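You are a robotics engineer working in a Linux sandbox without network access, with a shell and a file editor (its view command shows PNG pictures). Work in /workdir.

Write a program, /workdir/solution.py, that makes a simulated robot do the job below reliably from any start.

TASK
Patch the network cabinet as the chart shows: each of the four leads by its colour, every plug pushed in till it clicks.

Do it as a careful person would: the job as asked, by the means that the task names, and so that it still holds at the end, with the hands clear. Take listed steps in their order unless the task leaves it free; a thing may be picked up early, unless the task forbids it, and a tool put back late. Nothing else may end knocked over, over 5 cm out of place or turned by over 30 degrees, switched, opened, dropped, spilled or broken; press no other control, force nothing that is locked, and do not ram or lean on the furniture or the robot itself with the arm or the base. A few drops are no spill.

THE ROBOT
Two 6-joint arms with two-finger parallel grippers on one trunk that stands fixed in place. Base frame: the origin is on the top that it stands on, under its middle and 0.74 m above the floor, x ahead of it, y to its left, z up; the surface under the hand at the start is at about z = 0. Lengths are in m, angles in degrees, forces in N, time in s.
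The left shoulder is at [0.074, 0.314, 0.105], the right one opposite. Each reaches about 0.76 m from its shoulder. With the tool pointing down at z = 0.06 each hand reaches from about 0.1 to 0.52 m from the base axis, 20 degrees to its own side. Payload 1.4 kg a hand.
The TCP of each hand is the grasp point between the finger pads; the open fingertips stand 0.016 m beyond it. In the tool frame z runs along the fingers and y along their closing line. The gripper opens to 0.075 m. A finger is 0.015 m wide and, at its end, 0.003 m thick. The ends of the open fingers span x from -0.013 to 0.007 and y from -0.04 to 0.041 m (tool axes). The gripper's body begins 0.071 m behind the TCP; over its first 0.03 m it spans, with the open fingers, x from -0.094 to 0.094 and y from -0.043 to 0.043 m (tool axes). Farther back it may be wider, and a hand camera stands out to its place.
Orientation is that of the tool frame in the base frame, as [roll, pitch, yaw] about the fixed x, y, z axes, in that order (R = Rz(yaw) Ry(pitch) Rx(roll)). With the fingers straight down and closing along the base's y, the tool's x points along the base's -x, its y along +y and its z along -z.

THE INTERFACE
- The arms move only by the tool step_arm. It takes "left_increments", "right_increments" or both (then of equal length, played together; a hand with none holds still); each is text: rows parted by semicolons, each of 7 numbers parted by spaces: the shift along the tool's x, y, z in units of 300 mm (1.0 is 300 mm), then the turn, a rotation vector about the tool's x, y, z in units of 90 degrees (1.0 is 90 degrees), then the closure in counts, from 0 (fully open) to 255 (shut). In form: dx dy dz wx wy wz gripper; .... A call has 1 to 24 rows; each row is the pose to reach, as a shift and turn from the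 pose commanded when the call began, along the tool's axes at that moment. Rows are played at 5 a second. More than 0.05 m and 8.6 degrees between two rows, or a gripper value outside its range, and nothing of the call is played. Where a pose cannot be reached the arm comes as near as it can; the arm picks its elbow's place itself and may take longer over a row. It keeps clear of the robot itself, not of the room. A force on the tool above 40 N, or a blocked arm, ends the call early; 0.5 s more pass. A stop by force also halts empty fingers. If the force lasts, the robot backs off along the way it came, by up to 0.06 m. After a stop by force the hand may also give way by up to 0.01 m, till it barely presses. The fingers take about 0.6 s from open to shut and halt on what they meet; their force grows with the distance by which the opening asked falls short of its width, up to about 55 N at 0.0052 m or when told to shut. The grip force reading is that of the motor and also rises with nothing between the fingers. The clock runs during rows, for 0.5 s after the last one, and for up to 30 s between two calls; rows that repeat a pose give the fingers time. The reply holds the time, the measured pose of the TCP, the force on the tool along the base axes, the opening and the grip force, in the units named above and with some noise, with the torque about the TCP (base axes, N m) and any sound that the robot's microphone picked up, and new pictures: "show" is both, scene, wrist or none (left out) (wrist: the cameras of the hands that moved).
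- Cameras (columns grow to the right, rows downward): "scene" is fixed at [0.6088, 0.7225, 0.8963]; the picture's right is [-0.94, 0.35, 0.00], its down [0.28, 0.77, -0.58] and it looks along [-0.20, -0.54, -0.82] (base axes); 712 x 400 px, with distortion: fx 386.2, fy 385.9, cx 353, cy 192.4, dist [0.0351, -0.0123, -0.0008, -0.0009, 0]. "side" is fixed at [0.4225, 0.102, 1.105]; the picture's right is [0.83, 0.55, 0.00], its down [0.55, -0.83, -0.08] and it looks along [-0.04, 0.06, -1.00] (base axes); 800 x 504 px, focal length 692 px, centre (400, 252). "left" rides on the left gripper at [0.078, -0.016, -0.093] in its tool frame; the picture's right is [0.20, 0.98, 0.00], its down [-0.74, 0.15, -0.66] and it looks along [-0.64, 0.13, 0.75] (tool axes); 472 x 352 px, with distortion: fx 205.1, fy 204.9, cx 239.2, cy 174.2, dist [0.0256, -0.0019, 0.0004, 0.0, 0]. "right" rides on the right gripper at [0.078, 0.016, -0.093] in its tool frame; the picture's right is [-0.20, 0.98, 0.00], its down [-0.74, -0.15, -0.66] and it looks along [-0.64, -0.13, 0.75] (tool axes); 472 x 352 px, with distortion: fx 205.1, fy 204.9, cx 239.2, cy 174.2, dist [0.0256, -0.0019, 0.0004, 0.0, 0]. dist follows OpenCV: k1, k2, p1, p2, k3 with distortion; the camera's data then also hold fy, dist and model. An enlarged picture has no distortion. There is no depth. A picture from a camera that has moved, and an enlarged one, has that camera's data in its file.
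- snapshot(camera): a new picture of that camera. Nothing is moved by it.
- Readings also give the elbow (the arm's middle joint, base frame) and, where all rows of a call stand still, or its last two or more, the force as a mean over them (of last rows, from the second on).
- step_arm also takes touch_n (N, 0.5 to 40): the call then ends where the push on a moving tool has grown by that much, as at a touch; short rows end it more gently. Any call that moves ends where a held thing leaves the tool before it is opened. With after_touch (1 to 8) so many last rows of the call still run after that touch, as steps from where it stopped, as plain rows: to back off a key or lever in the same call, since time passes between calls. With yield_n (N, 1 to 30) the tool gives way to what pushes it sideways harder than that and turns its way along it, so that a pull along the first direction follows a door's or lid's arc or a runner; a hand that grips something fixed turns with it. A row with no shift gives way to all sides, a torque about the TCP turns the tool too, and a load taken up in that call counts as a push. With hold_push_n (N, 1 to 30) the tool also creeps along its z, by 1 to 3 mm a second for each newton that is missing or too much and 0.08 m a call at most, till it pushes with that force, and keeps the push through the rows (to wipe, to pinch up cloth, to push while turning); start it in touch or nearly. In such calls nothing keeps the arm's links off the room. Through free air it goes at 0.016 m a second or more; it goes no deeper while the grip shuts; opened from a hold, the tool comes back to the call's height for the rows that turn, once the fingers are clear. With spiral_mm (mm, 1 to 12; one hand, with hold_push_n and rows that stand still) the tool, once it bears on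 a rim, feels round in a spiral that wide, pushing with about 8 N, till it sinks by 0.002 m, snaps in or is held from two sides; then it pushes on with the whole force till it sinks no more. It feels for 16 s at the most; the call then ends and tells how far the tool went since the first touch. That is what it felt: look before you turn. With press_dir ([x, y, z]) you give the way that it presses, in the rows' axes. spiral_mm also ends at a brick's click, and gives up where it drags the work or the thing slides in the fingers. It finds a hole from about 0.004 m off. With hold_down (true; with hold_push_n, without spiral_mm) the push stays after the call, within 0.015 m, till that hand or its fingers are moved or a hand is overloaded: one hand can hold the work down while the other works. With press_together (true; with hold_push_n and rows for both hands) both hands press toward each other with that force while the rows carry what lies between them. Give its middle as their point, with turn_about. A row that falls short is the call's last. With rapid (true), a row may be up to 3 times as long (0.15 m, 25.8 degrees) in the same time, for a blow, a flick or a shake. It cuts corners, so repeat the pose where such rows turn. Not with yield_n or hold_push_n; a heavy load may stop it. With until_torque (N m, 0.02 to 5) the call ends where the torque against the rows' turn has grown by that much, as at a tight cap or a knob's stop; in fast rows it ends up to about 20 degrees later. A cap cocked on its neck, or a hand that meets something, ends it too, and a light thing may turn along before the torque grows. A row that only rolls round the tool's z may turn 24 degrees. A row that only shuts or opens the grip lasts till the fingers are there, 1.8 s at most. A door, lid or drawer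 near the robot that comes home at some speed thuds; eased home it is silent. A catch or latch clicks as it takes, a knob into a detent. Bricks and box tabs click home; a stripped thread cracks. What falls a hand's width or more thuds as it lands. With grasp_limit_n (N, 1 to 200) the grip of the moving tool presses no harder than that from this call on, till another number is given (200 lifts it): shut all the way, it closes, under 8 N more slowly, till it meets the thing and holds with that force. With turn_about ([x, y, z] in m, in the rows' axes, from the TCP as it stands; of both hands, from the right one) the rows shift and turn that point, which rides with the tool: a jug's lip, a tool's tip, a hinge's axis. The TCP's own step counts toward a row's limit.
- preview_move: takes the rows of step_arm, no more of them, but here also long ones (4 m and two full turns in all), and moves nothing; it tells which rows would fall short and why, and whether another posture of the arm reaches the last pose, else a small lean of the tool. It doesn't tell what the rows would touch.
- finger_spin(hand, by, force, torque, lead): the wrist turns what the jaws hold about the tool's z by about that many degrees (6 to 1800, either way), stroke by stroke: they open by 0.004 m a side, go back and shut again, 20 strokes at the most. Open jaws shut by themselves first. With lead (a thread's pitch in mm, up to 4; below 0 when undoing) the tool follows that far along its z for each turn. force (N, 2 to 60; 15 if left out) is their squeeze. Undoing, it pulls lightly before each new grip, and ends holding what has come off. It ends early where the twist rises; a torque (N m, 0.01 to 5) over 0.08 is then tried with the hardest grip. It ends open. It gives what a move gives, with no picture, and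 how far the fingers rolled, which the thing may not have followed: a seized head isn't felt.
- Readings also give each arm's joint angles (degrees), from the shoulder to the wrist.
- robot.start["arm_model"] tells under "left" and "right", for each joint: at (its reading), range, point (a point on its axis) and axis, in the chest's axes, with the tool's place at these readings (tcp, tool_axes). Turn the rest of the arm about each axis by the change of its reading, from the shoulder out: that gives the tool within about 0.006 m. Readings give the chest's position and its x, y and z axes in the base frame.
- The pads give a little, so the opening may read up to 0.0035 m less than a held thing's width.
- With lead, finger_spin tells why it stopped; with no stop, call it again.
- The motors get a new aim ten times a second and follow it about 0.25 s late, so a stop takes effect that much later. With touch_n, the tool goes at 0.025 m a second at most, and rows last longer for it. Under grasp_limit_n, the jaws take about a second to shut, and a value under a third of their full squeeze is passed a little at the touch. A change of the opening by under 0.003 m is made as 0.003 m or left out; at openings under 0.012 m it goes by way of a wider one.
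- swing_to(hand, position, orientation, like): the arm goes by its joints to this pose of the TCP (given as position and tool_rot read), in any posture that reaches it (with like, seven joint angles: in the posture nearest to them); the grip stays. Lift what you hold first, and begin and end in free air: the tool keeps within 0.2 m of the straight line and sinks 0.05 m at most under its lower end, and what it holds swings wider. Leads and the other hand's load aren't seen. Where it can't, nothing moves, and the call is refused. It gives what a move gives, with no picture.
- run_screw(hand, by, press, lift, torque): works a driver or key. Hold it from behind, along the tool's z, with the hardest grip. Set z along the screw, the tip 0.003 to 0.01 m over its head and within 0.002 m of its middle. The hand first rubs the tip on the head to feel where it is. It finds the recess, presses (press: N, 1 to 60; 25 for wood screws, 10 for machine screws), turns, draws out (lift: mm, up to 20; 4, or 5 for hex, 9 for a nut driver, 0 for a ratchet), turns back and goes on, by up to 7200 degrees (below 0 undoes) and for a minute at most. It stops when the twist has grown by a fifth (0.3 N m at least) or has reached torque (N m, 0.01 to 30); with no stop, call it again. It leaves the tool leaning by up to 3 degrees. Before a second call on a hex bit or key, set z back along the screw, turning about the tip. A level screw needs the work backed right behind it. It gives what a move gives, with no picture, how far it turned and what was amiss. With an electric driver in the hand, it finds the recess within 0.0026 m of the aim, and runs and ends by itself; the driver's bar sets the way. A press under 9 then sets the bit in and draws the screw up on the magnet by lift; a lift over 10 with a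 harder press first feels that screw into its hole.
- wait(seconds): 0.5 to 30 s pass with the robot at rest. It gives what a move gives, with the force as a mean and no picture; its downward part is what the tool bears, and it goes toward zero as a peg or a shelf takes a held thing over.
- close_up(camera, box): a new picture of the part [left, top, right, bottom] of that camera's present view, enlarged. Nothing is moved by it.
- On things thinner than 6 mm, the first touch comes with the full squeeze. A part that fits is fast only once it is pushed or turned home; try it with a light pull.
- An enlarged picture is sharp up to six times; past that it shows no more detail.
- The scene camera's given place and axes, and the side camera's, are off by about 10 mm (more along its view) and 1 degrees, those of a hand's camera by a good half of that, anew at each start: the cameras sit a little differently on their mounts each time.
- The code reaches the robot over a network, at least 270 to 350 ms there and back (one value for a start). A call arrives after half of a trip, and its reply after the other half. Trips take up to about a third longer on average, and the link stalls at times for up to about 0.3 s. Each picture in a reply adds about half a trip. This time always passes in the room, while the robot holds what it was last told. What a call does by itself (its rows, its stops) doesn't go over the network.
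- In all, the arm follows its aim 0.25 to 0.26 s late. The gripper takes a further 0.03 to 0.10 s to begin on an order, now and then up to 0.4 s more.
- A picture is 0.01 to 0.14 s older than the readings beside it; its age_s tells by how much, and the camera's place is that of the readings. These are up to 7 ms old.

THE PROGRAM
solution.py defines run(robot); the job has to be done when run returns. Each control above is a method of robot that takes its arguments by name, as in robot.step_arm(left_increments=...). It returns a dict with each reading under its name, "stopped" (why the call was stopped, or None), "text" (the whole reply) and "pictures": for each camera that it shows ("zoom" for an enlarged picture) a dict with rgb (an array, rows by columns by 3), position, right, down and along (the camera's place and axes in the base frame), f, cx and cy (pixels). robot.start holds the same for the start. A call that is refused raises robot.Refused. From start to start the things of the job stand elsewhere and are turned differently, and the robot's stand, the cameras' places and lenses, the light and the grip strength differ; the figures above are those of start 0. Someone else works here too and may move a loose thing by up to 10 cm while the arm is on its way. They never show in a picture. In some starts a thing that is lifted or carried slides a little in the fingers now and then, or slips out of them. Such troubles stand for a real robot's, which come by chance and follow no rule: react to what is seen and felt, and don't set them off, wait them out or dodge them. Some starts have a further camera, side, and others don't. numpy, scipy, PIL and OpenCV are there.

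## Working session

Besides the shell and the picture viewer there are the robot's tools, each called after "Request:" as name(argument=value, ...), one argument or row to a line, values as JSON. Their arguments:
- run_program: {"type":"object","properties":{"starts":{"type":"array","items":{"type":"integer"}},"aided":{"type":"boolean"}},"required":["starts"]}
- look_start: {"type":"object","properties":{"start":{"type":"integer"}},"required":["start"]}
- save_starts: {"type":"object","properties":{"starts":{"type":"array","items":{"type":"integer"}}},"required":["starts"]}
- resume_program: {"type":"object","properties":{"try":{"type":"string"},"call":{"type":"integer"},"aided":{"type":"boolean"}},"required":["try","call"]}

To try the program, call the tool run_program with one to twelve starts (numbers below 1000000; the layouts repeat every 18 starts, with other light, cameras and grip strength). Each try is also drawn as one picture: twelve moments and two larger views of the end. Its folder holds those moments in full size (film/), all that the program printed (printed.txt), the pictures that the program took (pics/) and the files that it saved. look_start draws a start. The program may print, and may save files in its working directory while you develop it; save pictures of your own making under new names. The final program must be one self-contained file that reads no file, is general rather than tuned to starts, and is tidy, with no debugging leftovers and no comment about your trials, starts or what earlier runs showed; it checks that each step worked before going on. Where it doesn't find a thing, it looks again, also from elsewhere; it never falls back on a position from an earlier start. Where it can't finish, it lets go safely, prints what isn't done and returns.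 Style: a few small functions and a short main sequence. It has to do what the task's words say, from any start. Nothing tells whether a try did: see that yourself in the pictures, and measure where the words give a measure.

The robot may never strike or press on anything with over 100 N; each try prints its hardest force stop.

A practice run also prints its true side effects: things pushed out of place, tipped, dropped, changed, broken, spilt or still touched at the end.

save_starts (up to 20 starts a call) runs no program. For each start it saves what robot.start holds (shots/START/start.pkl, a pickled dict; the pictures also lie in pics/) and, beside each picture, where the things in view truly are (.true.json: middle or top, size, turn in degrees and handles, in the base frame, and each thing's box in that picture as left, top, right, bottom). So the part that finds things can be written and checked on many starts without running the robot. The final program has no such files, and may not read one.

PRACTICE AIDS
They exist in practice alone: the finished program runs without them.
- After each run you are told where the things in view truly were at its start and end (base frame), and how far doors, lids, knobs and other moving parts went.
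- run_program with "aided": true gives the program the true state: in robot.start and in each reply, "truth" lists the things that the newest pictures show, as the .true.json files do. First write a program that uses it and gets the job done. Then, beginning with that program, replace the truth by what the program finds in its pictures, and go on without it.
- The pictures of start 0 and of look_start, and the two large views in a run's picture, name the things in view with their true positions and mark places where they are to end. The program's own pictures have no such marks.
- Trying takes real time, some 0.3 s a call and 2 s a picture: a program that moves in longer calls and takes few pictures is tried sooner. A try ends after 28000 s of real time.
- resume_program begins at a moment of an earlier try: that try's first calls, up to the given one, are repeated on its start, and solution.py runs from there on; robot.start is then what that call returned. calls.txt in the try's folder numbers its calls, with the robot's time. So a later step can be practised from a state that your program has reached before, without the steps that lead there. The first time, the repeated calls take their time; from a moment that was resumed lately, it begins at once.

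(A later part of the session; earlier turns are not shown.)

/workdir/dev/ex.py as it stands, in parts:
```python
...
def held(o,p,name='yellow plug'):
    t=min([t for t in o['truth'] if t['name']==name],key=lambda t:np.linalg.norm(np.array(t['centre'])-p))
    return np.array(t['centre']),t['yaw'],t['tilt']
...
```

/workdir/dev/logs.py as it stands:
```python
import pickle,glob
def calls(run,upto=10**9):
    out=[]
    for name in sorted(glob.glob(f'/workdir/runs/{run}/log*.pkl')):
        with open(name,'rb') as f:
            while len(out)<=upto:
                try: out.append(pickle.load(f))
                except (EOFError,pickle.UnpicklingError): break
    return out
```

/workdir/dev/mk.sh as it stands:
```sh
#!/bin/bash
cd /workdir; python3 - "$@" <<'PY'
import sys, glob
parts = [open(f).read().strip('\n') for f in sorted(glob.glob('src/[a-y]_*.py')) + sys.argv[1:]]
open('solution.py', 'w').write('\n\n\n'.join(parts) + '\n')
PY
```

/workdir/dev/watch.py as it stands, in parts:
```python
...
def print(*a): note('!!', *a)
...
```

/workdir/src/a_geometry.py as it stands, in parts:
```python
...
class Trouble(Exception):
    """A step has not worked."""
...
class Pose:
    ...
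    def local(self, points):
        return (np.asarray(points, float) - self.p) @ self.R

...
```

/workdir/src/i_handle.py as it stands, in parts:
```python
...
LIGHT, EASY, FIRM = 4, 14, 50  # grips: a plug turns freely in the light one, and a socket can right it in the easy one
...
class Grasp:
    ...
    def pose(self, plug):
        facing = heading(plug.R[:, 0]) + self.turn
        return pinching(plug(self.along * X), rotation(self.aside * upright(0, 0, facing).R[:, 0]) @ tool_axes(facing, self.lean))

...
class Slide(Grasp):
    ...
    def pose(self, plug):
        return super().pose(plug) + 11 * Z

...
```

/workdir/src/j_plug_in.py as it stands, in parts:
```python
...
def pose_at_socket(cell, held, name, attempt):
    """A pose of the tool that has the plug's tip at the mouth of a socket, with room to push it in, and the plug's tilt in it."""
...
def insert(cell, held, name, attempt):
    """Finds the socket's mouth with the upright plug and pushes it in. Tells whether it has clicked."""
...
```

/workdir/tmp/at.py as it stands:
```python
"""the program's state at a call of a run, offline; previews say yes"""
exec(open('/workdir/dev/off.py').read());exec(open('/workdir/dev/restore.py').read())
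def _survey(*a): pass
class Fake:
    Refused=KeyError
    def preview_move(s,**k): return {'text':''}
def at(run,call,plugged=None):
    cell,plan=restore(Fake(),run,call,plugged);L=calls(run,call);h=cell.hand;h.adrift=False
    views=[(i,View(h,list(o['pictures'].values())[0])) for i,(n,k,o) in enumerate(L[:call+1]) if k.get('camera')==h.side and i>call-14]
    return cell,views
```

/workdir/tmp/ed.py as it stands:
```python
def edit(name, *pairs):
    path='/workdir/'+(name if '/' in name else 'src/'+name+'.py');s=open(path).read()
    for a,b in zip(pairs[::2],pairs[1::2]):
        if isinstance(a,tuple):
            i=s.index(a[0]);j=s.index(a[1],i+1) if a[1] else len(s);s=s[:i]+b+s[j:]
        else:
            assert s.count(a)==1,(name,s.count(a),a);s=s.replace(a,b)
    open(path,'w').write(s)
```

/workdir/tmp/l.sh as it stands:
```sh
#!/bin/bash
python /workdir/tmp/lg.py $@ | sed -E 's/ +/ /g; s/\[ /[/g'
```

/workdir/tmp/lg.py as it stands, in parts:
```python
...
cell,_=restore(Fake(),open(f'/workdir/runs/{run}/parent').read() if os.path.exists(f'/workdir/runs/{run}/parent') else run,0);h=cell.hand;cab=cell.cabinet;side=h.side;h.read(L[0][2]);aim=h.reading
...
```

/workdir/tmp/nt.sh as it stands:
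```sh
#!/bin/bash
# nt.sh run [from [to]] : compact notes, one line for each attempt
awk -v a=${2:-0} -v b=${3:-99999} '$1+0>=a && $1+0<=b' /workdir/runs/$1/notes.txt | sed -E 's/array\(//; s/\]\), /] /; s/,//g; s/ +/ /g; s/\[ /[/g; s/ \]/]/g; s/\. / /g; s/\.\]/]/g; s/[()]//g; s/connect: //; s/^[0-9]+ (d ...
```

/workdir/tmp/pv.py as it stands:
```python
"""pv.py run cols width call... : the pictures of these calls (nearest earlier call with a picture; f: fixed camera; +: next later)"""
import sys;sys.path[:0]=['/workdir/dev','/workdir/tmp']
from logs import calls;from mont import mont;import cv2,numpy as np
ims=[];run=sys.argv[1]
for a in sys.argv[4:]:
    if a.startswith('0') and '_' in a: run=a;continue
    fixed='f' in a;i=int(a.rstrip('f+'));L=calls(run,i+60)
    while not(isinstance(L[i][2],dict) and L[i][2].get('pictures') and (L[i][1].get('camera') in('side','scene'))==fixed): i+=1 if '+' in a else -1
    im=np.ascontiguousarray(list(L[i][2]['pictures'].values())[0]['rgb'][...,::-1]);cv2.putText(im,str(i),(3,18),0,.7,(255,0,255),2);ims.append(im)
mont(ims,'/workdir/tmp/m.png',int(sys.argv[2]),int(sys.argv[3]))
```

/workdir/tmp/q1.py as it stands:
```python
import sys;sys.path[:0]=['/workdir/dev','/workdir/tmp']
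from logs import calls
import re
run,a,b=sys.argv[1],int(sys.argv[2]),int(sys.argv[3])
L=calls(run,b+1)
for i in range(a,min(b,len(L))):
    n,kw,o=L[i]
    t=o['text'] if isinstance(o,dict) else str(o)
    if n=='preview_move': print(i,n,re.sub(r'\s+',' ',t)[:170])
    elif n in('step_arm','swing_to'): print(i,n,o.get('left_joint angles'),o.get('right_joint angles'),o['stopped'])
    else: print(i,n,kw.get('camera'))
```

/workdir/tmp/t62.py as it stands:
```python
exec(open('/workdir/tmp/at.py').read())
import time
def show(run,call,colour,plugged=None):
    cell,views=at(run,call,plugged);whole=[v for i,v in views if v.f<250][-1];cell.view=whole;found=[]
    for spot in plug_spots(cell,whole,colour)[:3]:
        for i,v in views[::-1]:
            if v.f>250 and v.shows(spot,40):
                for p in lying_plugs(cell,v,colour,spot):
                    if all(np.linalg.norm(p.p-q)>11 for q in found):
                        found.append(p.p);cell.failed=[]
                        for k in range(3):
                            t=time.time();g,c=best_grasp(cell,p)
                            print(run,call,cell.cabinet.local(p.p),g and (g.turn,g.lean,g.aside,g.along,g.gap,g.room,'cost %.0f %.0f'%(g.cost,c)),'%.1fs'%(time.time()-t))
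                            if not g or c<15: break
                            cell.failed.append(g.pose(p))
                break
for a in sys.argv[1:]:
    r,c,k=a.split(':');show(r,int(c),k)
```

```bash
cd /workdir && V=1 tmp/nt.sh 064_start115 662 1120 | sed -E 's/(dab [^;]*; ){4,}/dab...; /g'; tmp/l.sh 064_start115 718 822 | awk 'NR<22 || NR%3==0' | cut -c1-110; python3 tmp/pv.py 064_start115 3 420 704 710+ 821
```

```text
662 black POWER; 675 grasp [230 30 5] az 38 cost 8 0 0 8 -6 28 | true [234 27 6] 90 52; 691 held [7.6 -0.7 12.7] 94 | 0+90 err [1 0 -3]; 692 pivot 70 0 50 8; 704 held [-2.4 -0.5 22.5] 25 | 8+17 err [-1 2 -3]; mouth [-4.5 0.6 -3.2] lean 25; dab [-0.2 0.4 -1.4]; press [-13 -5 -19] ; 821 held [-5.7 -0 3.1] 6 | 51+6 err [1 6 -4]; mouth [-5 0.6 -12.8] lean 8; dab...; 915 held [-9.1 -2.1 6.3] 56 | 6+51 err [2 5 -9]; 916 pivot 70 0 50 8; 927 held [-9.1 -2 6.3] 56 | 8+47 err [2 6 -7]; 928 pivot 70 0 50 8; 939 held [-8.4 -2.2 4.8] 53 | 8+46 err [1 5 -7]; 940 pivot 70 0 50 8; 950 held [-7.8 -1 2.9] 31 | 8+45 err [1 4 -6]; mouth [-5 -0.1 -5.4] lean 31; dab...; press [2 -6 1] ; 1099 held [-11.5 -3.1 3.7] 72 | 62+15 err [2 9 -1]; 1099 !! the plug does not click in; 1114 laid [200 -120 0]; 
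1119 inspect 7 MOVED [0.5 -18 0]; 
1119 black POWER; 
718 [87 -41 86] is [85 -41 84] F [2 3 2] 10.9 
719 [88 -40 81] is [86 -42 81] F [0 0 1] 10.9 
720 [88 -39 77] is [86 -41 76] F [1 1 1] 10.9 
722 [88 -39 74] is [87 -41 74] F [0 0 2] 10.9 
723 [88 -39 71] is [87 -40 72] F [1 -1 4] 10.9 
724 [88 -39 69] is [87 -40 72] F [0 -1 10] 10.9 
725 [88 -39 69] is [85 -40 72] F [1 -1 8] 10.9 
727 [88 -39 67] is [85 -40 71] F [1 -2 12] 10.9 
729 [88 -39 62] is [85 -40 70] F [-1 -5 21] 10.9 
730 [88 -39 59] is [85 -38 68] F [0 -4 23] 10.9 
731 [88 -39 56] is [85 -38 66] F [-1 -4 23] 10.9 
732 [88 -39 54] is [84 -40 65] F [-1 -6 28] 10.9 
733 [88 -39 52] is [84 -40 64] F [0 -8 31] 10.9 
735 [84 -47 63] is [86 -39 70] F [1 0 12] 10.9 
736 grasp=14 [84 -47 63] is [86 -39 70] F [0 0 11] 11.6 
738 [84 -47 60] is [86 -38 67] F [1 0 9] 11.6 
739 [84 -47 57] is [86 -36 66] F [0 -1 13] 11.6 
740 [84 -47 54] is [86 -34 64] F [-1 -1 15] 11.6 
741 [84 -47 52] is [86 -34 63] F [0 -2 17] 11.6 
742 [84 -47 50] is [87 -34 62] F [-1 -3 18] 11.6 
743 [84 -47 48] is [87 -34 60] F [0 -2 20] 11.9 
746 [84 -47 43] is [86 -32 56] F [-1 -2 17] 11.6 
749 [84 -47 38] is [86 -31 51] F [-2 -3 20] 11.9 
752 [84 -47 33] is [85 -30 46] F [-2 -1 18] 11.9 
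756 grasp=50 [85 -30 45] is [85 -29 47] F [1 1 6] 11.2 
760 [85 -30 32] is [84 -30 42] F [-1 -9 27] 11.2 
764 [83 -45 40] is [86 -31 47] F [2 4 7] 11.2 
768 [83 -45 30] is [85 -31 44] F [-1 -4 21] 11.2 
771 [83 -45 23] is [83 -33 40] F [-2 -12 30] 11.2 
775 grasp=50 [90 -41 39] is [87 -32 47] F [-4 -2 10] 11.2 
779 [90 -41 27] is [85 -31 42] F [-2 -10 29] 11.2 
783 grasp=50 [78 -40 41] is [84 -31 48] F [2 1 6] 11.2 
787 [78 -40 28] is [83 -32 42] F [-2 -14 28] 11.2 
791 grasp=14 [83 -56 41] is [86 -39 50] F [0 9 -5] 11.6 
795 [83 -56 28] is [85 -39 46] F [-2 -5 19] 11.6 
799 [84 -63 43] is [85 -50 50] F [2 15 -7] 11.6 
803 [84 -63 29] is [83 -50 44] F [-1 -8 19] 11.2 
807 [82 -44 43] is [81 -48 45] F [-1 -18 17] 11.2 
811 [82 -44 39] is [81 -44 44] F [0 -14 20] 11.6 
815 grasp=50 [81 -38 44] is [81 -43 45] F [-1 -19 18] 11.2 
819 grasp=50 [82 -43 49] is [83 -43 48] F [-3 -10 9] 11.2 
```

View /workdir/tmp/m.png

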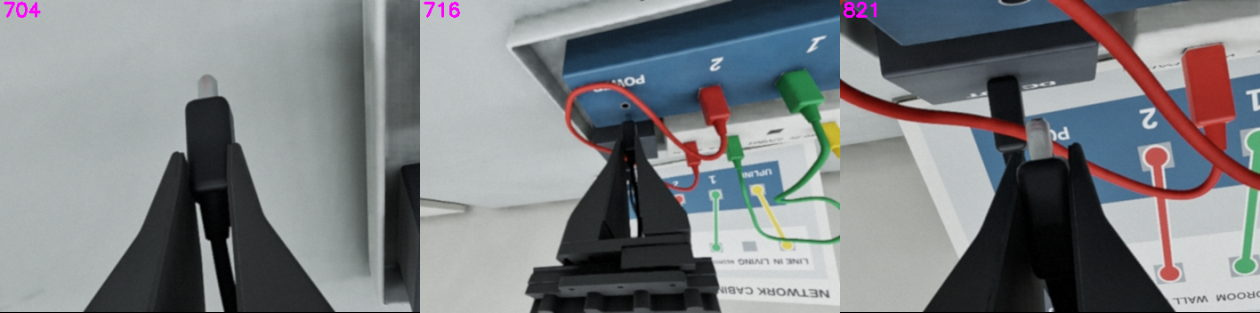

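```bash
cd /workdir && cat > tmp/rk.py <<'E'
import re,glob,sys,numpy as np,collections,os
sys.path[:0]=['/workdir/dev'];from logs import calls
C=collections.Counter()
for pat in sys.argv[1:]:
  for f in sorted(glob.glob(f'/workdir/runs/{pat}*/notes.txt')):
    run=f.split('/')[-2];L=None;tilt=0
    for l in open(f):
        m=re.match(r'\d+ (green|red|yellow|black) (.*)',l)
        if m: col=m[1];name=m[2]
        if ' held ' in l: held=l.split('held')[1].split('err')[0].strip();tilt=0
        if ' tilt ' in l: tilt=l.split()[-1]
        if ' dab ' in l: a=int(l.split()[0]);dab=l.split('dab')[1].strip()
        if ' press ' in l:
            b=int(l.split()[0]);n=0
            if b-a>9:
                L=L or calls(run);n=sum('grasp_limit_n' in k for _,k,o in L[a:b])
            C[n,'SNAP' in l]+=1
            if n or 'SNAP' not in l or tilt: print(run,a,col,name,'tilt',tilt,'rocks',n,*re.sub(r' +',' ',held+' dab '+dab+l.split('press')[1].rstrip()).split())
print(sorted(C.items()))
E
python3 tmp/rk.py 050 061 062 063 064
```

```text
050_start36 611 yellow LINE IN tilt 0 rocks 1 [-4.4 -0.4 14.8] 28 dab [-0.2 -0.7 -2. ] [ 1. -2. -12.] SNAP
050_start41 255 green 1 tilt 0 rocks 3 [-9.6 1.2 7.9] 29 dab [-2.1 -0.1 -2.1] [ -3. 1. -12.] SNAP
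050_start41 502 red 2 tilt 0 rocks 1 [-5.2 0.8 15.3] 28 dab [-0.2 0.6 -3. ] [ -3. -0. -16.] SNAP
050_start48 431 yellow LINE IN tilt 0 rocks 1 [-3. 0.3 15.3] 26 dab [ 6.3 0.1 -6.4] [ 1. 1. -13.] SNAP
050_start48 517 yellow UPLINK tilt 0 rocks 1 [-4.3 -0.1 16.7] 29 dab [ 1.9 -0.4 -7.1] [ -1. 1. -12.] SNAP
050_start49 1149 red WALL PAD tilt 0 rocks 9 [-6.5 -0.3 9.7] 43 dab [-6.7 0.5 -2.1] [-4. -4. -4.]
050_start49 1371 red WALL PAD tilt 0 rocks 3 [-7.1 -0.6 16.2] 33 dab [-1.6 0.2 -2.4] [ -4. 0. -14.] SNAP
050_start50 278 red WALL PAD tilt 0 rocks 1 [ 2.4 0.1 12.6] 5 dab [ 1.4 -0.5 -7.1] [ -1. -3. -14.] SNAP
050_start50 586 yellow UPLINK tilt 0 rocks 1 [-5.8 0.6 14.2] 24 R dab [-1. 0.1 -7. ] [ -1. -0. -13.] SNAP
061_start55 252 green 1 tilt 12 rocks 1 [-6.2 0.3 11.9] 12 | -14+25 dab [ 0.2 0.1 -2.3] [ 6. -0. -13.] SNAP
061_start55 527 red 2 tilt 4 rocks 1 [-5.5 0.6 12.9] 13 | -14+28 dab [ 0.5 -0.2 -6.4] [ 3. 2. -13.] SNAP
061_start55 936 black POWER tilt 0 rocks 2 [-3. 1.2 11. ] 41 | 8+38 dab [-0.5 0.7 -1.1] [-10. -1. -14.]
061_start55 1023 black POWER tilt 0 rocks 9 [-1.6 0. 5.4] -19 | 48+14 dab [-0.1 1.2 -6.7] [ 13. 7. -17.]
061_start55 1232 black POWER tilt 0 rocks 6 [-4.6 0.7 7.9] 33 | 8+46 dab [-3.1 1.2 -3. ] [-12. 2. -15.]
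061_start55 1556 black POWER tilt 0 rocks 7 [-2.1 0.8 11.4] 30 | 8+36 dab [-2.1 0.2 -3. ] [-12. 0. -20.]
061_start55 1724 black POWER tilt 0 rocks 4 [-9.5 -1.1 1.9] 39 | 8+42 dab [-0.5 1.2 -0.7] [ 1. 0. -3.]
061_start55 1873 black POWER tilt 0 rocks 4 [-9.6 -1.1 1.9] 39 | 8+41 dab [ 1.3 0.3 -3.2] [ 3. 1. -3.]
061_start57 1050 black POWER tilt 0 rocks 2 [-2.4 0. 13.5] 23 | 8+23 dab [-1.3 0.5 -2.8] [ -3. 1. -14.] SNAP
061_start63 210 green 1 tilt 0 rocks 2 [-6.2 0.5 14.8] 30 | 8+27 dab [-1.1 -1. -2.9] [ -5. 1. -21.] SNAP
061_start63 703 yellow UPLINK tilt 0 rocks 1 [-5.1 0.7 13.2] 22 | 8+18 dab [ 0.4 -0.2 -6.4] [ 0. -1. -12.] SNAP
061_start64 401 red WALL PAD tilt 0 rocks 1 [-5. 0.5 15.4] 25 | 8+20 dab [-0.8 -1.4 -6.1] [ -1. -1. -11.] SNAP
061_start67 1463 black DC OUT tilt 0 rocks 1 [-1.1 -0. 9.6] 17 | -4+28 dab [-1. 1.2 -5.1] [-1. 2. -8.] SNAP
061_start68 321 red WALL PAD tilt 0 rocks 1 [-4.6 0.7 13.4] 21 | -4+27 dab [-1.4 -0.6 -3.8] [ -1. -2. -13.] SNAP
061_start71 957 black POWER tilt 0 rocks 3 [-3.4 -0.4 15.3] 32 | 8+32 dab [-1.1 0. -2.9] [ -2. 1. -11.] SNAP
062_start73 221 green 1 tilt 8 rocks 1 [-6.3 0.2 17.2] 10 | -14+22 dab [ 0.8 -0.4 -6.3] [ 3. -1. -13.] SNAP
062_start73 434 red 2 tilt 4 rocks 2 [-6.6 0.9 13.3] 15 | -14+30 dab [ 1.3 -0.1 -6.1] [ 3. 0. -13.] SNAP
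062_start73 790 black POWER tilt 0 rocks 3 [-3.7 -0.3 13.4] 32 | 8+36 dab [-1.7 -1.4 -3.7] [ -4. -2. -12.] SNAP
062_start75 642 black POWER tilt 0 rocks 1 [-1.4 -0.2 9.7] 21 | 8+22 dab [-1.1 -0.2 -3.4] [ -2. -2. -13.] SNAP
062_start76 1000 black POWER tilt 0 rocks 1 [-3.6 -0.4 12.2] 28 | 8+26 dab [-0.2 0.2 -5.3] [-0. -0. -9.] SNAP
062_start79 281 red WALL PAD tilt 0 rocks 1 [-2.7 0.6 16. ] 30 | 8+25 dab [-0. 0.3 -6.1] [ -1. 0. -11.] SNAP
062_start86 381 red 2 tilt 0 rocks 1 [-5.8 0.6 11.7] 18 R | -4+24 dab [ 0.9 0.4 -8.2] [ 1. 1. -13.] SNAP
062_start88 358 red 2 tilt 0 rocks 1 [-4.9 0.4 13.2] 26 R | 8+18 dab [ 0.1 0. -8.3] [ 1. -1. -11.] SNAP
062_start88 592 black DC OUT tilt 0 rocks 1 [-2.6 -0.1 11.6] 30 | 8+30 dab [-1.5 0.5 -1.5] [ -5. -1. -15.] SNAP
062_start89 792 black DC OUT tilt 0 rocks 1 [-2.3 0.3 8. ] 13 | -14+34 dab [-1.3 1.2 -4.2] [ 1. 2. -10.] SNAP
062_start89 893 black POWER tilt 0 rocks 5 [-0.6 0.1 9.3] 23 | 8+30 dab [-1.9 0.3 -3. ] [ -3. 1. -11.] SNAP
063_start121 816 yellow UPLINK tilt 0 rocks 1 [-6.1 -0.8 15.9] 26 | 8+21 dab [-0.4 -0.5 -2. ] [ -1. -1. -13.] SNAP
063_start121 968 black POWER tilt 0 rocks 1 [-3.3 0.2 15.3] 27 | 8+25 dab [-0.6 1.1 -4. ] [-1. 2. -8.] SNAP
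063_start81 697 red 2 tilt 0 rocks 1 [-5.8 0.8 17.3] 24 | 8+19 dab [-1. -0.7 -6.7] [ -1. -1. -13.] SNAP
063_start81 1059 black POWER tilt 0 rocks 3 [-3.4 -0.4 14.1] 29 | 8+30 dab [-1.7 -0.7 -4. ] [-4. 0. -9.] SNAP
063_start83 620 black DC OUT tilt 0 rocks 1 [-3.4 0.5 9.8] 14 | -14+34 dab [ 0.2 1.6 -4.6] [ 0. 2. -8.] SNAP
063_start84 407 yellow LINE IN tilt 0 rocks 1 [-5.3 0.5 15.6] 25 | -4+25 dab [ 2.7 -1. -7.2] [ 0. 1. -12.] SNAP
063_start91 187 green 1 tilt 8 rocks 1 [-5.9 0.2 14.2] 11 | -14+24 dab [ 0.9 -0.2 -5.5] [ 4. -0. -13.] SNAP
063_start91 472 red 2 tilt 4 rocks 1 [-5.3 0.3 10. ] 14 | -14+29 dab [ 0.9 0.8 -6.2] [ 2. 1. -12.] SNAP
063_start91 590 yellow LINE IN tilt 0 rocks 9 [-6. 0.1 14.4] 12 | -14+26 dab [ 4.3 -0.5 -1.3] [-6. -0. -7.]
063_start91 692 yellow LINE IN tilt 0 rocks 1 [-8.8 0.4 7. ] 22 | -14+39 dab [-0.2 0.3 -6.6] [ 0. -1. -14.] SNAP
063_start91 850 black DC OUT tilt 0 rocks 1 [-1.9 0.1 7.3] 13 | -14+35 dab [-1.5 -1. -4.1] [ 1. -0. -10.] SNAP
063_start91 935 black POWER tilt 0 rocks 1 [-0.5 0.1 14.1] 26 | 8+25 dab [-1.4 -0.8 -3.7] [ -2. -1. -14.] SNAP
064_start109 497 red 2 tilt 4 rocks 1 [-5.1 0.4 11.4] 12 | -14+26 dab [ 1.1 0.6 -6.5] [ 2. -0. -13.] SNAP
064_start110 604 red 2 tilt 0 rocks 1 [-5.3 -0.8 16. ] 15 R | -4+22 dab [ 0.6 0.3 -8.6] [ 2. 1. -12.] SNAP
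064_start111 609 yellow UPLINK tilt 0 rocks 1 [-4.4 -0.6 11.6] 25 R | 8+23 dab [-1.2 0.1 -6.5] [ -1. 1. -12.] SNAP
064_start113 268 red WALL PAD tilt 0 rocks 1 [-5.9 1.2 13.7] 32 | 8+26 dab [-0.1 0.7 -2.5] [ -1. 2. -12.] SNAP
064_start113 590 black DC OUT tilt 0 rocks 2 [-2.4 0.4 9.8] 21 | 8+23 dab [-1.4 -0. -2.9] [-2. -0. -8.] SNAP
064_start114 708 black POWER tilt 0 rocks 3 [-0.8 0. 9.2] 28 | 8+29 dab [-1.7 -0.7 -3.4] [ -2. 1. -12.] SNAP
064_start115 280 red WALL PAD tilt 0 rocks 1 [-4.7 0.8 14.1] 31 | 8+23 dab [-0.9 -0.5 -0.8] [ -1. 0. -11.] SNAP
064_start115 724 black POWER tilt 0 rocks 9 [-2.4 -0.5 22.5] 25 | 8+17 dab [-0.2 0.4 -1.4] [-13. -5. -19.]
064_start115 1008 black POWER tilt 0 rocks 9 [-7.8 -1. 2.9] 31 | 8+45 dab [ 5.4 0.6 -1.5] [ 2. -6. 1.]
064_start115 1184 black POWER tilt 0 rocks 1 [-3.5 -0. 14. ] 23 | 8+23 dab [-1.7 -0.4 -2.5] [-2. -1. -8.] SNAP
064_start118 542 yellow LINE IN tilt 0 rocks 1 [-4.3 0.7 12.1] 23 | 26+2 dab [-1. 0.4 -6.4] [ -2. 1. -12.] SNAP
064_start122 125 green BEDROOM tilt 0 rocks 1 [-6.9 0.5 14. ] 24 | -4+31 dab [-0. -1.6 -6.2] [ -1. -1. -13.] SNAP
064_start122 342 red 2 tilt 0 rocks 1 [-3.8 0.3 10.8] 15 R | -4+21 dab [ 0.8 0.4 -7.8] [ 0. 1. -12.] SNAP
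064_start122 707 black POWER tilt 0 rocks 2 [ 0.4 -0.1 14.7] 25 | 8+25 dab [-1.2 -0.1 -3.9] [ -2. -0. -12.] SNAP
064_start125 199 green 1 tilt 8 rocks 7 [-8.9 0.1 1.6] 22 | -14+37 dab [-0.4 0.3 -2. ] [ 1. -0. -11.]
064_start125 304 green 1 tilt 4 rocks 7 [-8.8 -0. -3.2] 19 | 21+2 dab [ 0.2 0.5 -6.5] [ 1. 1. -7.]
064_start125 389 green 1 tilt 4 rocks 7 [-9. 0. -3.] 20 | 21+2 dab [ 0.1 0.4 -6.2] [ 1. -0. -6.]
064_start125 819 red 2 tilt 8 rocks 1 [-4.5 0.4 13.1] 12 | -14+26 dab [ 0.8 0.4 -4.5] [ 3. 1. -14.] SNAP
064_start125 1171 black POWER tilt 0 rocks 1 [-3.7 -0.1 13.8] 25 | 8+24 dab [-1.3 -0.6 -3.1] [-1. -0. -7.] SNAP
064_start134 742 black DC OUT tilt 0 rocks 2 [-1.8 -0.3 10.3] 18 | -4+30 dab [-1.5 -0.3 -3.3] [-2. 0. -8.] SNAP
064_start134 829 black POWER tilt 0 rocks 2 [-1.8 -0.3 11.3] 21 | 8+21 dab [-0.8 0.2 -5. ] [ -1. -0. -10.] SNAP
[((0, True), 356), ((1, True), 41), ((2, False), 1), ((2, True), 7), ((3, True), 6), ((4, False), 2), ((5, True), 1), ((6, False), 1), ((7, False), 4), ((9, False), 5)]
```

```bash
cd /workdir && python3 - <<'E'
import sys;sys.path.insert(0,'/workdir/tmp')
from ed import edit
edit('j_plug_in',('ROCKS = ','\n\n\ndef turning_path'),
'''ROCKS = ((7, 0, EASY), (0, 0, FIRM), (14, 0, FIRM), (8, 7, FIRM), (8, -7, FIRM))  # pushes on a plug that binds: ahead, aside, grip''',
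'''    hand, (pose, tilt) = cell.hand, pose_at_socket(cell, held, name, attempt)
''','''    if not -2 < held.pose.local(17 * Z)[0] < 14.5:
        raise Trouble('the plug has slid too far between the fingers')
    hand, (pose, tilt) = cell.hand, pose_at_socket(cell, held, name, attempt)
''')
E
tmp/l.sh 064_start134 232 246 | cut -c1-200; python3 tmp/q1.py 064_start134 237 243| cut -c1-200; echo; tmp/l.sh 064_start110 345 460 | awk '$1<372 || $1>400 && $1<408 || $1>448' | cut -c1-100;echo; tmp/l.sh 064_start109 176 200 | cut -c1-100; python3 tmp/pv.py 064_start110 3 420 352 389 438 064_start134 210 238 064_start109 176
```

```text
232 [-83 -126 13] is [-84 -126 14] F [0 0 1] 28.6 
233 [-83 -126 10] is [-84 -126 10] F [0 0 1] 28.6 
234 [-83 -126 8] is [-84 -126 8] F [0 0 1] 28.6 
235 [-83 -126 8] is [-84 -126 8] F [0 0 1] 28.6 
236 grasp=50 [-83 -126 8] is [-84 -127 8] F [0 0 0] 13.9 
237 [-83 -126 28] is [-84 -127 27] F [-3 1 0] 13.8 
241 [-70 24 80] is [-85 -96 68] F [1 -1 0] 0.0 the held thing left the tool; the commanded pose i 
242 [-85 -96 83] is [-86 -96 83] F [0 0 -1] 0.0 
244 grasp=200 [-86 -96 88] is [-86 -96 86] F [-1 1 -1] 28.1 
245 [-90 -107 121] is [-91 -107 119] F [0 0 -2] 28.1 
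[14 13 89 72 110 6]
237 step_arm [-18.6, 15.5, 0.0, 108.8, 54.1, 68.8, 3.1] [-60.3, -25.0, 0.0, 87.7, 86.2, 90.0, -0.3] None
238 close_up left
239 preview_move every row is in reach
240 preview_move every row is in reach
241 step_arm [-12.4, 13.6, 0.0, 100.1, 59.8, 70.2, -3.7] [-60.3, -25.0, 0.0, 87.7, 86.2, 90.0, -0.3] stopped in row 5 (left hand): the held thing left the tool; the commanded pose is now the measured 
242 step_arm [-12.4, 13.3, 0.0, 97.2, 63.1, 70.2, -3.6] [-60.3, -25.0, 0.0, 87.7, 86.2, 90.0, -0.3] None

350 [167 39 61] is [168 39 60] F [2 7 1] 0.0 
355 [165 38 54] is [166 38 52] F [1 5 1] 0.0 
356 [167 39 42] is [166 38 43] F [0 3 2] 0.0 
357 [168 40 40] is [167 40 42] F [0 -1 2] 0.0 
359 [168 40 37] is [167 39 38] F [1 0 1] 0.0 
360 [168 40 33] is [168 39 34] F [0 0 1] 0.0 
361 [168 40 29] is [168 40 31] F [0 0 2] 0.0 
362 [168 40 26] is [168 40 28] F [0 0 1] 0.0 
363 [168 40 22] is [168 40 23] F [1 1 2] 0.0 
364 [168 40 19] is [168 41 20] F [-1 0 2] 0.0 
365 [168 40 15] is [169 41 17] F [-1 1 1] 0.0 
366 [168 40 11] is [170 42 13] F [1 0 1] 0.0 
367 [168 40 8] is [170 43 11] F [0 0 1] 0.0 
368 [168 40 7] is [171 42 10] F [1 0 2] 0.0 
369 [210 39 7] is [210 40 8] F [-3 -4 -1] 0.0 
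370 grasp=200 [210 39 7] is [209 39 7] F [-1 -1 0] 28.1 
371 [205 36 42] is [205 36 39] F [0 0 -1] 28.1 
401 [164 37 21] is [163 37 21] F [1 4 1] 0.0 
402 [164 37 18] is [163 38 18] F [1 2 3] 0.0 
403 [164 37 15] is [163 38 16] F [2 4 4] 0.0 
404 [164 37 13] is [164 38 16] F [1 5 7] 0.0 
405 [164 37 11] is [164 37 15] F [1 5 10] 0.0 
406 [206 35 11] is [205 35 11] F [1 0 0] 0.0 
407 grasp=200 [206 35 11] is [205 36 12] F [-2 -4 0] 28.1 
449 [161 37 17] is [162 36 17] F [0 1 2] 0.0 
450 [161 37 14] is [162 36 16] F [3 6 7] 0.0 
451 [161 37 12] is [162 36 16] F [2 6 10] 0.0 
452 [161 37 10] is [162 36 15] F [2 3 12] 0.0 
453 [203 36 10] is [201 37 11] F [-1 0 -1] 0.0 
454 grasp=200 [203 36 10] is [202 37 11] F [-3 -5 -1] 28.1 
455 [220 63 39] is [227 82 38] F [-4 -8 -2] 28.1 
458 [108 -63 225] is [109 -61 224] F [2 3 3] 28.1 
[-45 9 66 85 89 4]

176 [-183 45 31] is [-182 44 29] F [0 -1 -2] 17.5 
177 [-183 45 46] is [-182 45 45] F [1 -1 -2] 17.4 
181 [-200 90 47] is [-198 88 46] F [3 -2 -1] 17.4 
183 [-200 90 44] is [-199 88 44] F [2 -1 1] 17.4 
184 [-200 90 41] is [-200 89 41] F [1 0 1] 17.4 
185 [-200 90 37] is [-200 89 38] F [0 0 2] 17.4 
186 [-200 90 34] is [-199 89 35] F [0 0 1] 17.4 
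187 [-200 90 31] is [-200 89 32] F [-1 1 1] 17.4 
188 [-200 90 28] is [-200 89 29] F [0 0 1] 17.4 
189 [-200 90 27] is [-200 89 29] F [-1 -1 2] 17.4 
190 grasp=200 [-200 90 27] is [-200 89 28] F [0 2 0] 28.4 
191 [-212 91 60] is [-211 92 60] F [3 -3 -1] 28.4 
196 [-111 84 214] is [-110 84 213] F [-1 2 2] 28.4 
197 [-81 93 226] is [-80 92 225] F [0 1 1] 28.4 
[-14 -5 86 84 86 77]
```

View /workdir/tmp/m.png

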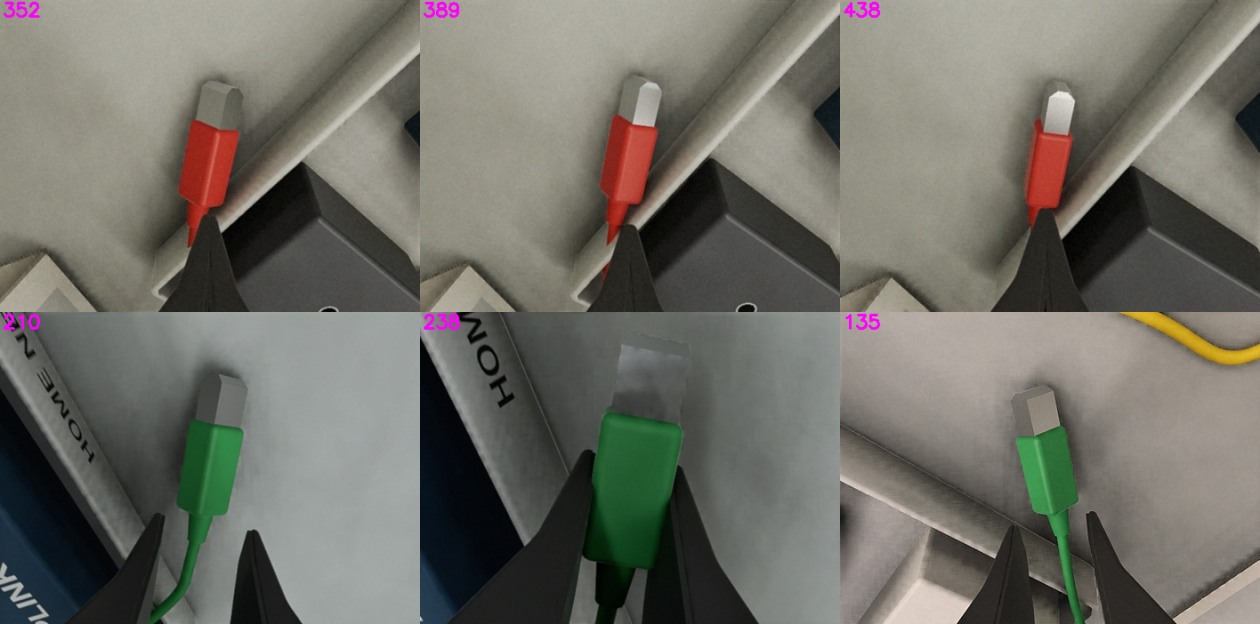

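```bash
cd /workdir && dev/mk.sh && sed -i 's/for k in range(3)/for k in range(4)/' tmp/t62.py && python3 tmp/t62.py 064_start110:352:red 064_start110:389:red 064_start110:438:red; tmp/l.sh 064_start110 456 545 | awk 'NR<12 || NR%4==0' | cut -c1-90
```

```text
064_start110 352 [167.1  39.1  15.9] (208, 0, 0, 8, 28, 3, 'cost 50 50') 0.9s
064_start110 352 [167.1  39.1  15.9] (0, 0, 10, 0, 0, 3, 'cost 53 53') 1.0s
064_start110 352 [167.1  39.1  15.9] (0, 6, 0, 20, 20, 3, 'cost 57 57') 1.2s
064_start110 352 [167.1  39.1  15.9] (208, -22, 0, 8, 28, 3, 'cost 61 73') 1.7s
064_start110 389 [163.1  35.3  13.5] (0, 0, 0, 0, 0, 3, 'cost 43 43') 0.8s
064_start110 389 [163.1  35.3  13.5] (194, -10, 0, 20, 20, 3, 'cost 73 73') 1.5s
064_start110 389 [163.1  35.3  13.5] (0, 0, 0, 0, 0, 3, 'cost 43 73') 1.7s
064_start110 389 [163.1  35.3  13.5] (0, 14, -8, 20, 20, 3, 'cost 73 73') 1.8s
064_start110 438 [162.5  35.5   7.6] (0, 0, -10, 0, 0, 3, 'cost 53 53') 0.8s
064_start110 438 [162.5  35.5   7.6] (194, -10, 0, 20, 20, 3, 'cost 73 73') 1.4s
064_start110 438 [162.5  35.5   7.6] (0, 20, 0, 0, 0, 3, 'cost 63 74') 1.5s
064_start110 438 [162.5  35.5   7.6] (-14, 6, -8, 20, 20, 3, 'cost 82 82') 1.9s
458 [108 -63 225] is [109 -61 224] F [2 3 3] 28.1 
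463 [149 -182 226] is [149 -182 227] F [0 1 2] 28.1 
468 [200 -110 224] is [199 -111 224] F [0 -3 -2] 28.1 
473 [137 35 226] is [139 36 227] F [-2 -5 -4] 28.1 
477 [203 -110 225] is [204 -109 226] F [2 2 3] 28.1 
482 [198 -236 224] is [198 -234 223] F [2 1 4] 28.1 
486 [8 -140 226] is [11 -141 226] F [0 -2 -1] 28.1 
491 [263 -28 226] is [263 -29 226] F [-4 -4 -4] 28.1 
496 [227 -303 225] is [230 -303 225] F [-1 -1 -3] 28.1 
501 [-3 51 226] is [-2 52 228] F [0 -5 -4] 28.1 
506 [122 119 80] is [123 118 81] F [0 -1 1] 28.1 
507 [121 115 58] is [122 114 60] F [0 0 2] 28.1 
513 [121 115 39] is [122 114 38] F [2 6 1] 28.1 
517 [121 115 27] is [121 114 26] F [2 6 1] 28.1 
523 [220 30 35] is [220 28 37] F [-4 -6 -1] 1.8 
528 [220 30 22] is [220 29 24] F [1 0 1] 1.8 
532 grasp=200 [220 30 15] is [220 29 15] F [-3 -4 -1] 28.8 
537 [224 36 105] is [230 47 105] F [-4 -6 -4] 28.8 
```

```bash
cd /workdir && cat > tmp/mv.py <<'E'
import sys,glob,numpy as np;sys.path[:0]=['/workdir/dev'];from logs import calls
for pat in sys.argv[1:]:
  for d in sorted(glob.glob(f'/workdir/runs/{pat}*')):
    last={};out=[]
    for i,(n,k,o) in enumerate(calls(d.split('/')[-1])):
        for t in (o.get('truth') or []) if isinstance(o,dict) else []:
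            if t['name'] in('patch chart','network cabinet'):
                p=np.array(t['centre'])*1e3
                if t['name'] in last and np.linalg.norm(p-last[t['name']][1])>1.5: out.append('%s %d-%d %s'%(t['name'][-7:],last[t['name']][0],i,(p-last[t['name']][1]).round()))
                last[t['name']]=i,p
    if out: print(d.split('/')[-1],*out,sep=' | ')
E
python3 tmp/mv.py 062 063 064; python3 tmp/q1.py 064_start109 1 24 | cut -c1-150
```

```text
064_start115 | cabinet 789-790 [-2. -2.  0.] | cabinet 798-799 [-5. -5.  0.] | cabinet 1059-1060 [-4. -4.  0.]
064_start125 | cabinet 459-460 [0. 6. 0.] | cabinet 460-461 [0. 3. 0.]
1 step_arm [0.3, 25.0, 0.0, 71.7, 83.1, 89.6, 0.5] [0.2, 25.2, 0.0, 72.5, 82.7, 89.8, 0.6] None
2 step_arm [-5.9, -19.5, 0.0, 104.9, 84.5, 90.0, 0.3] [0.2, 25.2, 0.0, 72.5, 82.7, 89.8, 0.6] None
3 step_arm [-5.6, -24.9, 0.0, 87.7, 86.0, 90.1, 0.0] [0.2, 25.2, 0.0, 72.5, 82.7, 89.8, 0.6] None
4 step_arm [-5.6, -24.9, 0.0, 87.7, 86.0, 90.1, 0.0] [0.2, 25.2, 0.0, 72.5, 82.7, 89.7, 0.6] None
5 step_arm [-5.6, -24.9, 0.0, 87.7, 86.0, 90.1, 0.0] [-5.6, -19.6, 0.0, 105.2, 84.1, 89.9, 0.1] None
6 step_arm [-5.6, -24.9, 0.0, 87.7, 86.0, 90.1, 0.0] [-6.3, -24.7, 0.0, 88.0, 85.5, 89.6, -0.2] None
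7 step_arm [14.4, -24.8, 0.0, 99.9, 85.9, 89.4, -0.7] [-6.3, -24.7, 0.0, 88.0, 85.5, 89.6, -0.2] None
8 snapshot left
9 step_arm [14.5, -24.9, 0.0, 100.1, 85.9, 89.5, -0.6] [15.3, -24.8, 0.0, 99.8, 86.0, 89.6, -0.3] None
10 snapshot right
11 step_arm [-20.8, -25.0, 0.0, 105.5, 86.3, 90.0, -0.2] [15.3, -24.8, 0.0, 99.8, 86.0, 89.6, -0.2] None
12 snapshot left
13 step_arm [-20.8, -25.0, 0.0, 105.5, 86.3, 90.1, -0.2] [-19.8, -25.2, 0.0, 106.0, 86.1, 90.4, 0.7] None
14 snapshot right
15 step_arm [-20.8, -25.0, 0.0, 105.5, 86.3, 90.1, -0.2] [-20.7, -25.0, 0.0, 112.4, 85.6, 90.2, 0.2] None
16 close_up right
17 step_arm [-59.5, -24.7, 0.0, 87.8, 86.3, 90.7, 0.3] [-20.7, -24.9, 0.0, 112.4, 85.6, 90.1, 0.2] None
18 step_arm [-59.5, -24.7, 0.0, 87.8, 86.3, 90.7, 0.3] [-10.6, -24.6, 0.0, 81.7, 85.7, 89.9, -0.5] None
19 close_up right
20 preview_move every row is in reach
21 preview_move every row is in reach
22 step_arm [-59.5, -24.7, 0.0, 87.8, 86.3, 90.7, 0.3] [-29.2, -24.9, 0.0, 118.8, 81.9, 86.2, -18.3] None
23 snapshot right
```

```bash
cd /workdir && grep -n "30 \* tried" src/*.py; grep -n "def attempted" -A22 src/y_main.py; grep -n "last_seen" src/*.py; cat tmp/ed.py
```

```text
src/i_handle.py:77:        return grasp.cost + 500 * covered(grasp.sweep(plug)) + 30 * tried + inertia * here.apart(pose)[1]
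8:def attempted(step, *arguments):
9-    """Runs a step and tells whether it has worked."""
10-    try:
11-        step(*arguments)
12-    except Trouble as trouble:
13-        print('%s: %s' % (step.__name__, trouble))
14-        return False
15-    return True
16-
17-
18-def connect(cell, colour, name):
19-    """Puts a free plug of the lead into a socket."""
20-    held = fetch(cell, colour, name)
21-    for attempt in range(3):
22-        turn_nose_down(cell, held)
23-        if insert(cell, held, name, attempt):
24-            cell.plugged[name], cell.failed, cell.shifted = colour, [], 0
25-            return withdraw(cell)
26-        held.measure(held.angle)
27-    raise Trouble('the plug does not click in')
28-
29-
30-def free_hand(cell, colour):
src/f_room.py:27:        self.plugged, self.last_seen = {}, {}
src/i_handle.py:111:            cell.last_seen[colour] = plug.p
src/i_handle.py:171:    hand, last = cell.hand, cell.last_seen[colour]
src/i_handle.py:189:            cell.last_seen[colour] = goal(PINCH) * (1, 1, 0)
src/i_handle.py:240:            cell.last_seen[colour] = cell.cabinet((np.copysign(260, cell.cabinet.local(piece.p)[0]), 20, 0))
src/i_handle.py:246:    near = cell.last_seen.get(colour, cell.cabinet((np.copysign(260, SOCKETS[name][0]), -70, 0)))
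src/j_plug_in.py:37:    side = np.sign(cell.cabinet.local(cell.last_seen[held.colour])[0])
def edit(name, *pairs):
    path='/workdir/'+(name if '/' in name else 'src/'+name+'.py');s=open(path).read()
    for a,b in zip(pairs[::2],pairs[1::2]):
        if isinstance(a,tuple):
            i=s.index(a[0]);j=s.index(a[1],i+1) if a[1] else len(s);s=s[:i]+b+s[j:]
        else:
            assert s.count(a)==1,(name,s.count(a),a);s=s.replace(a,b)
    open(path,'w').write(s)
```

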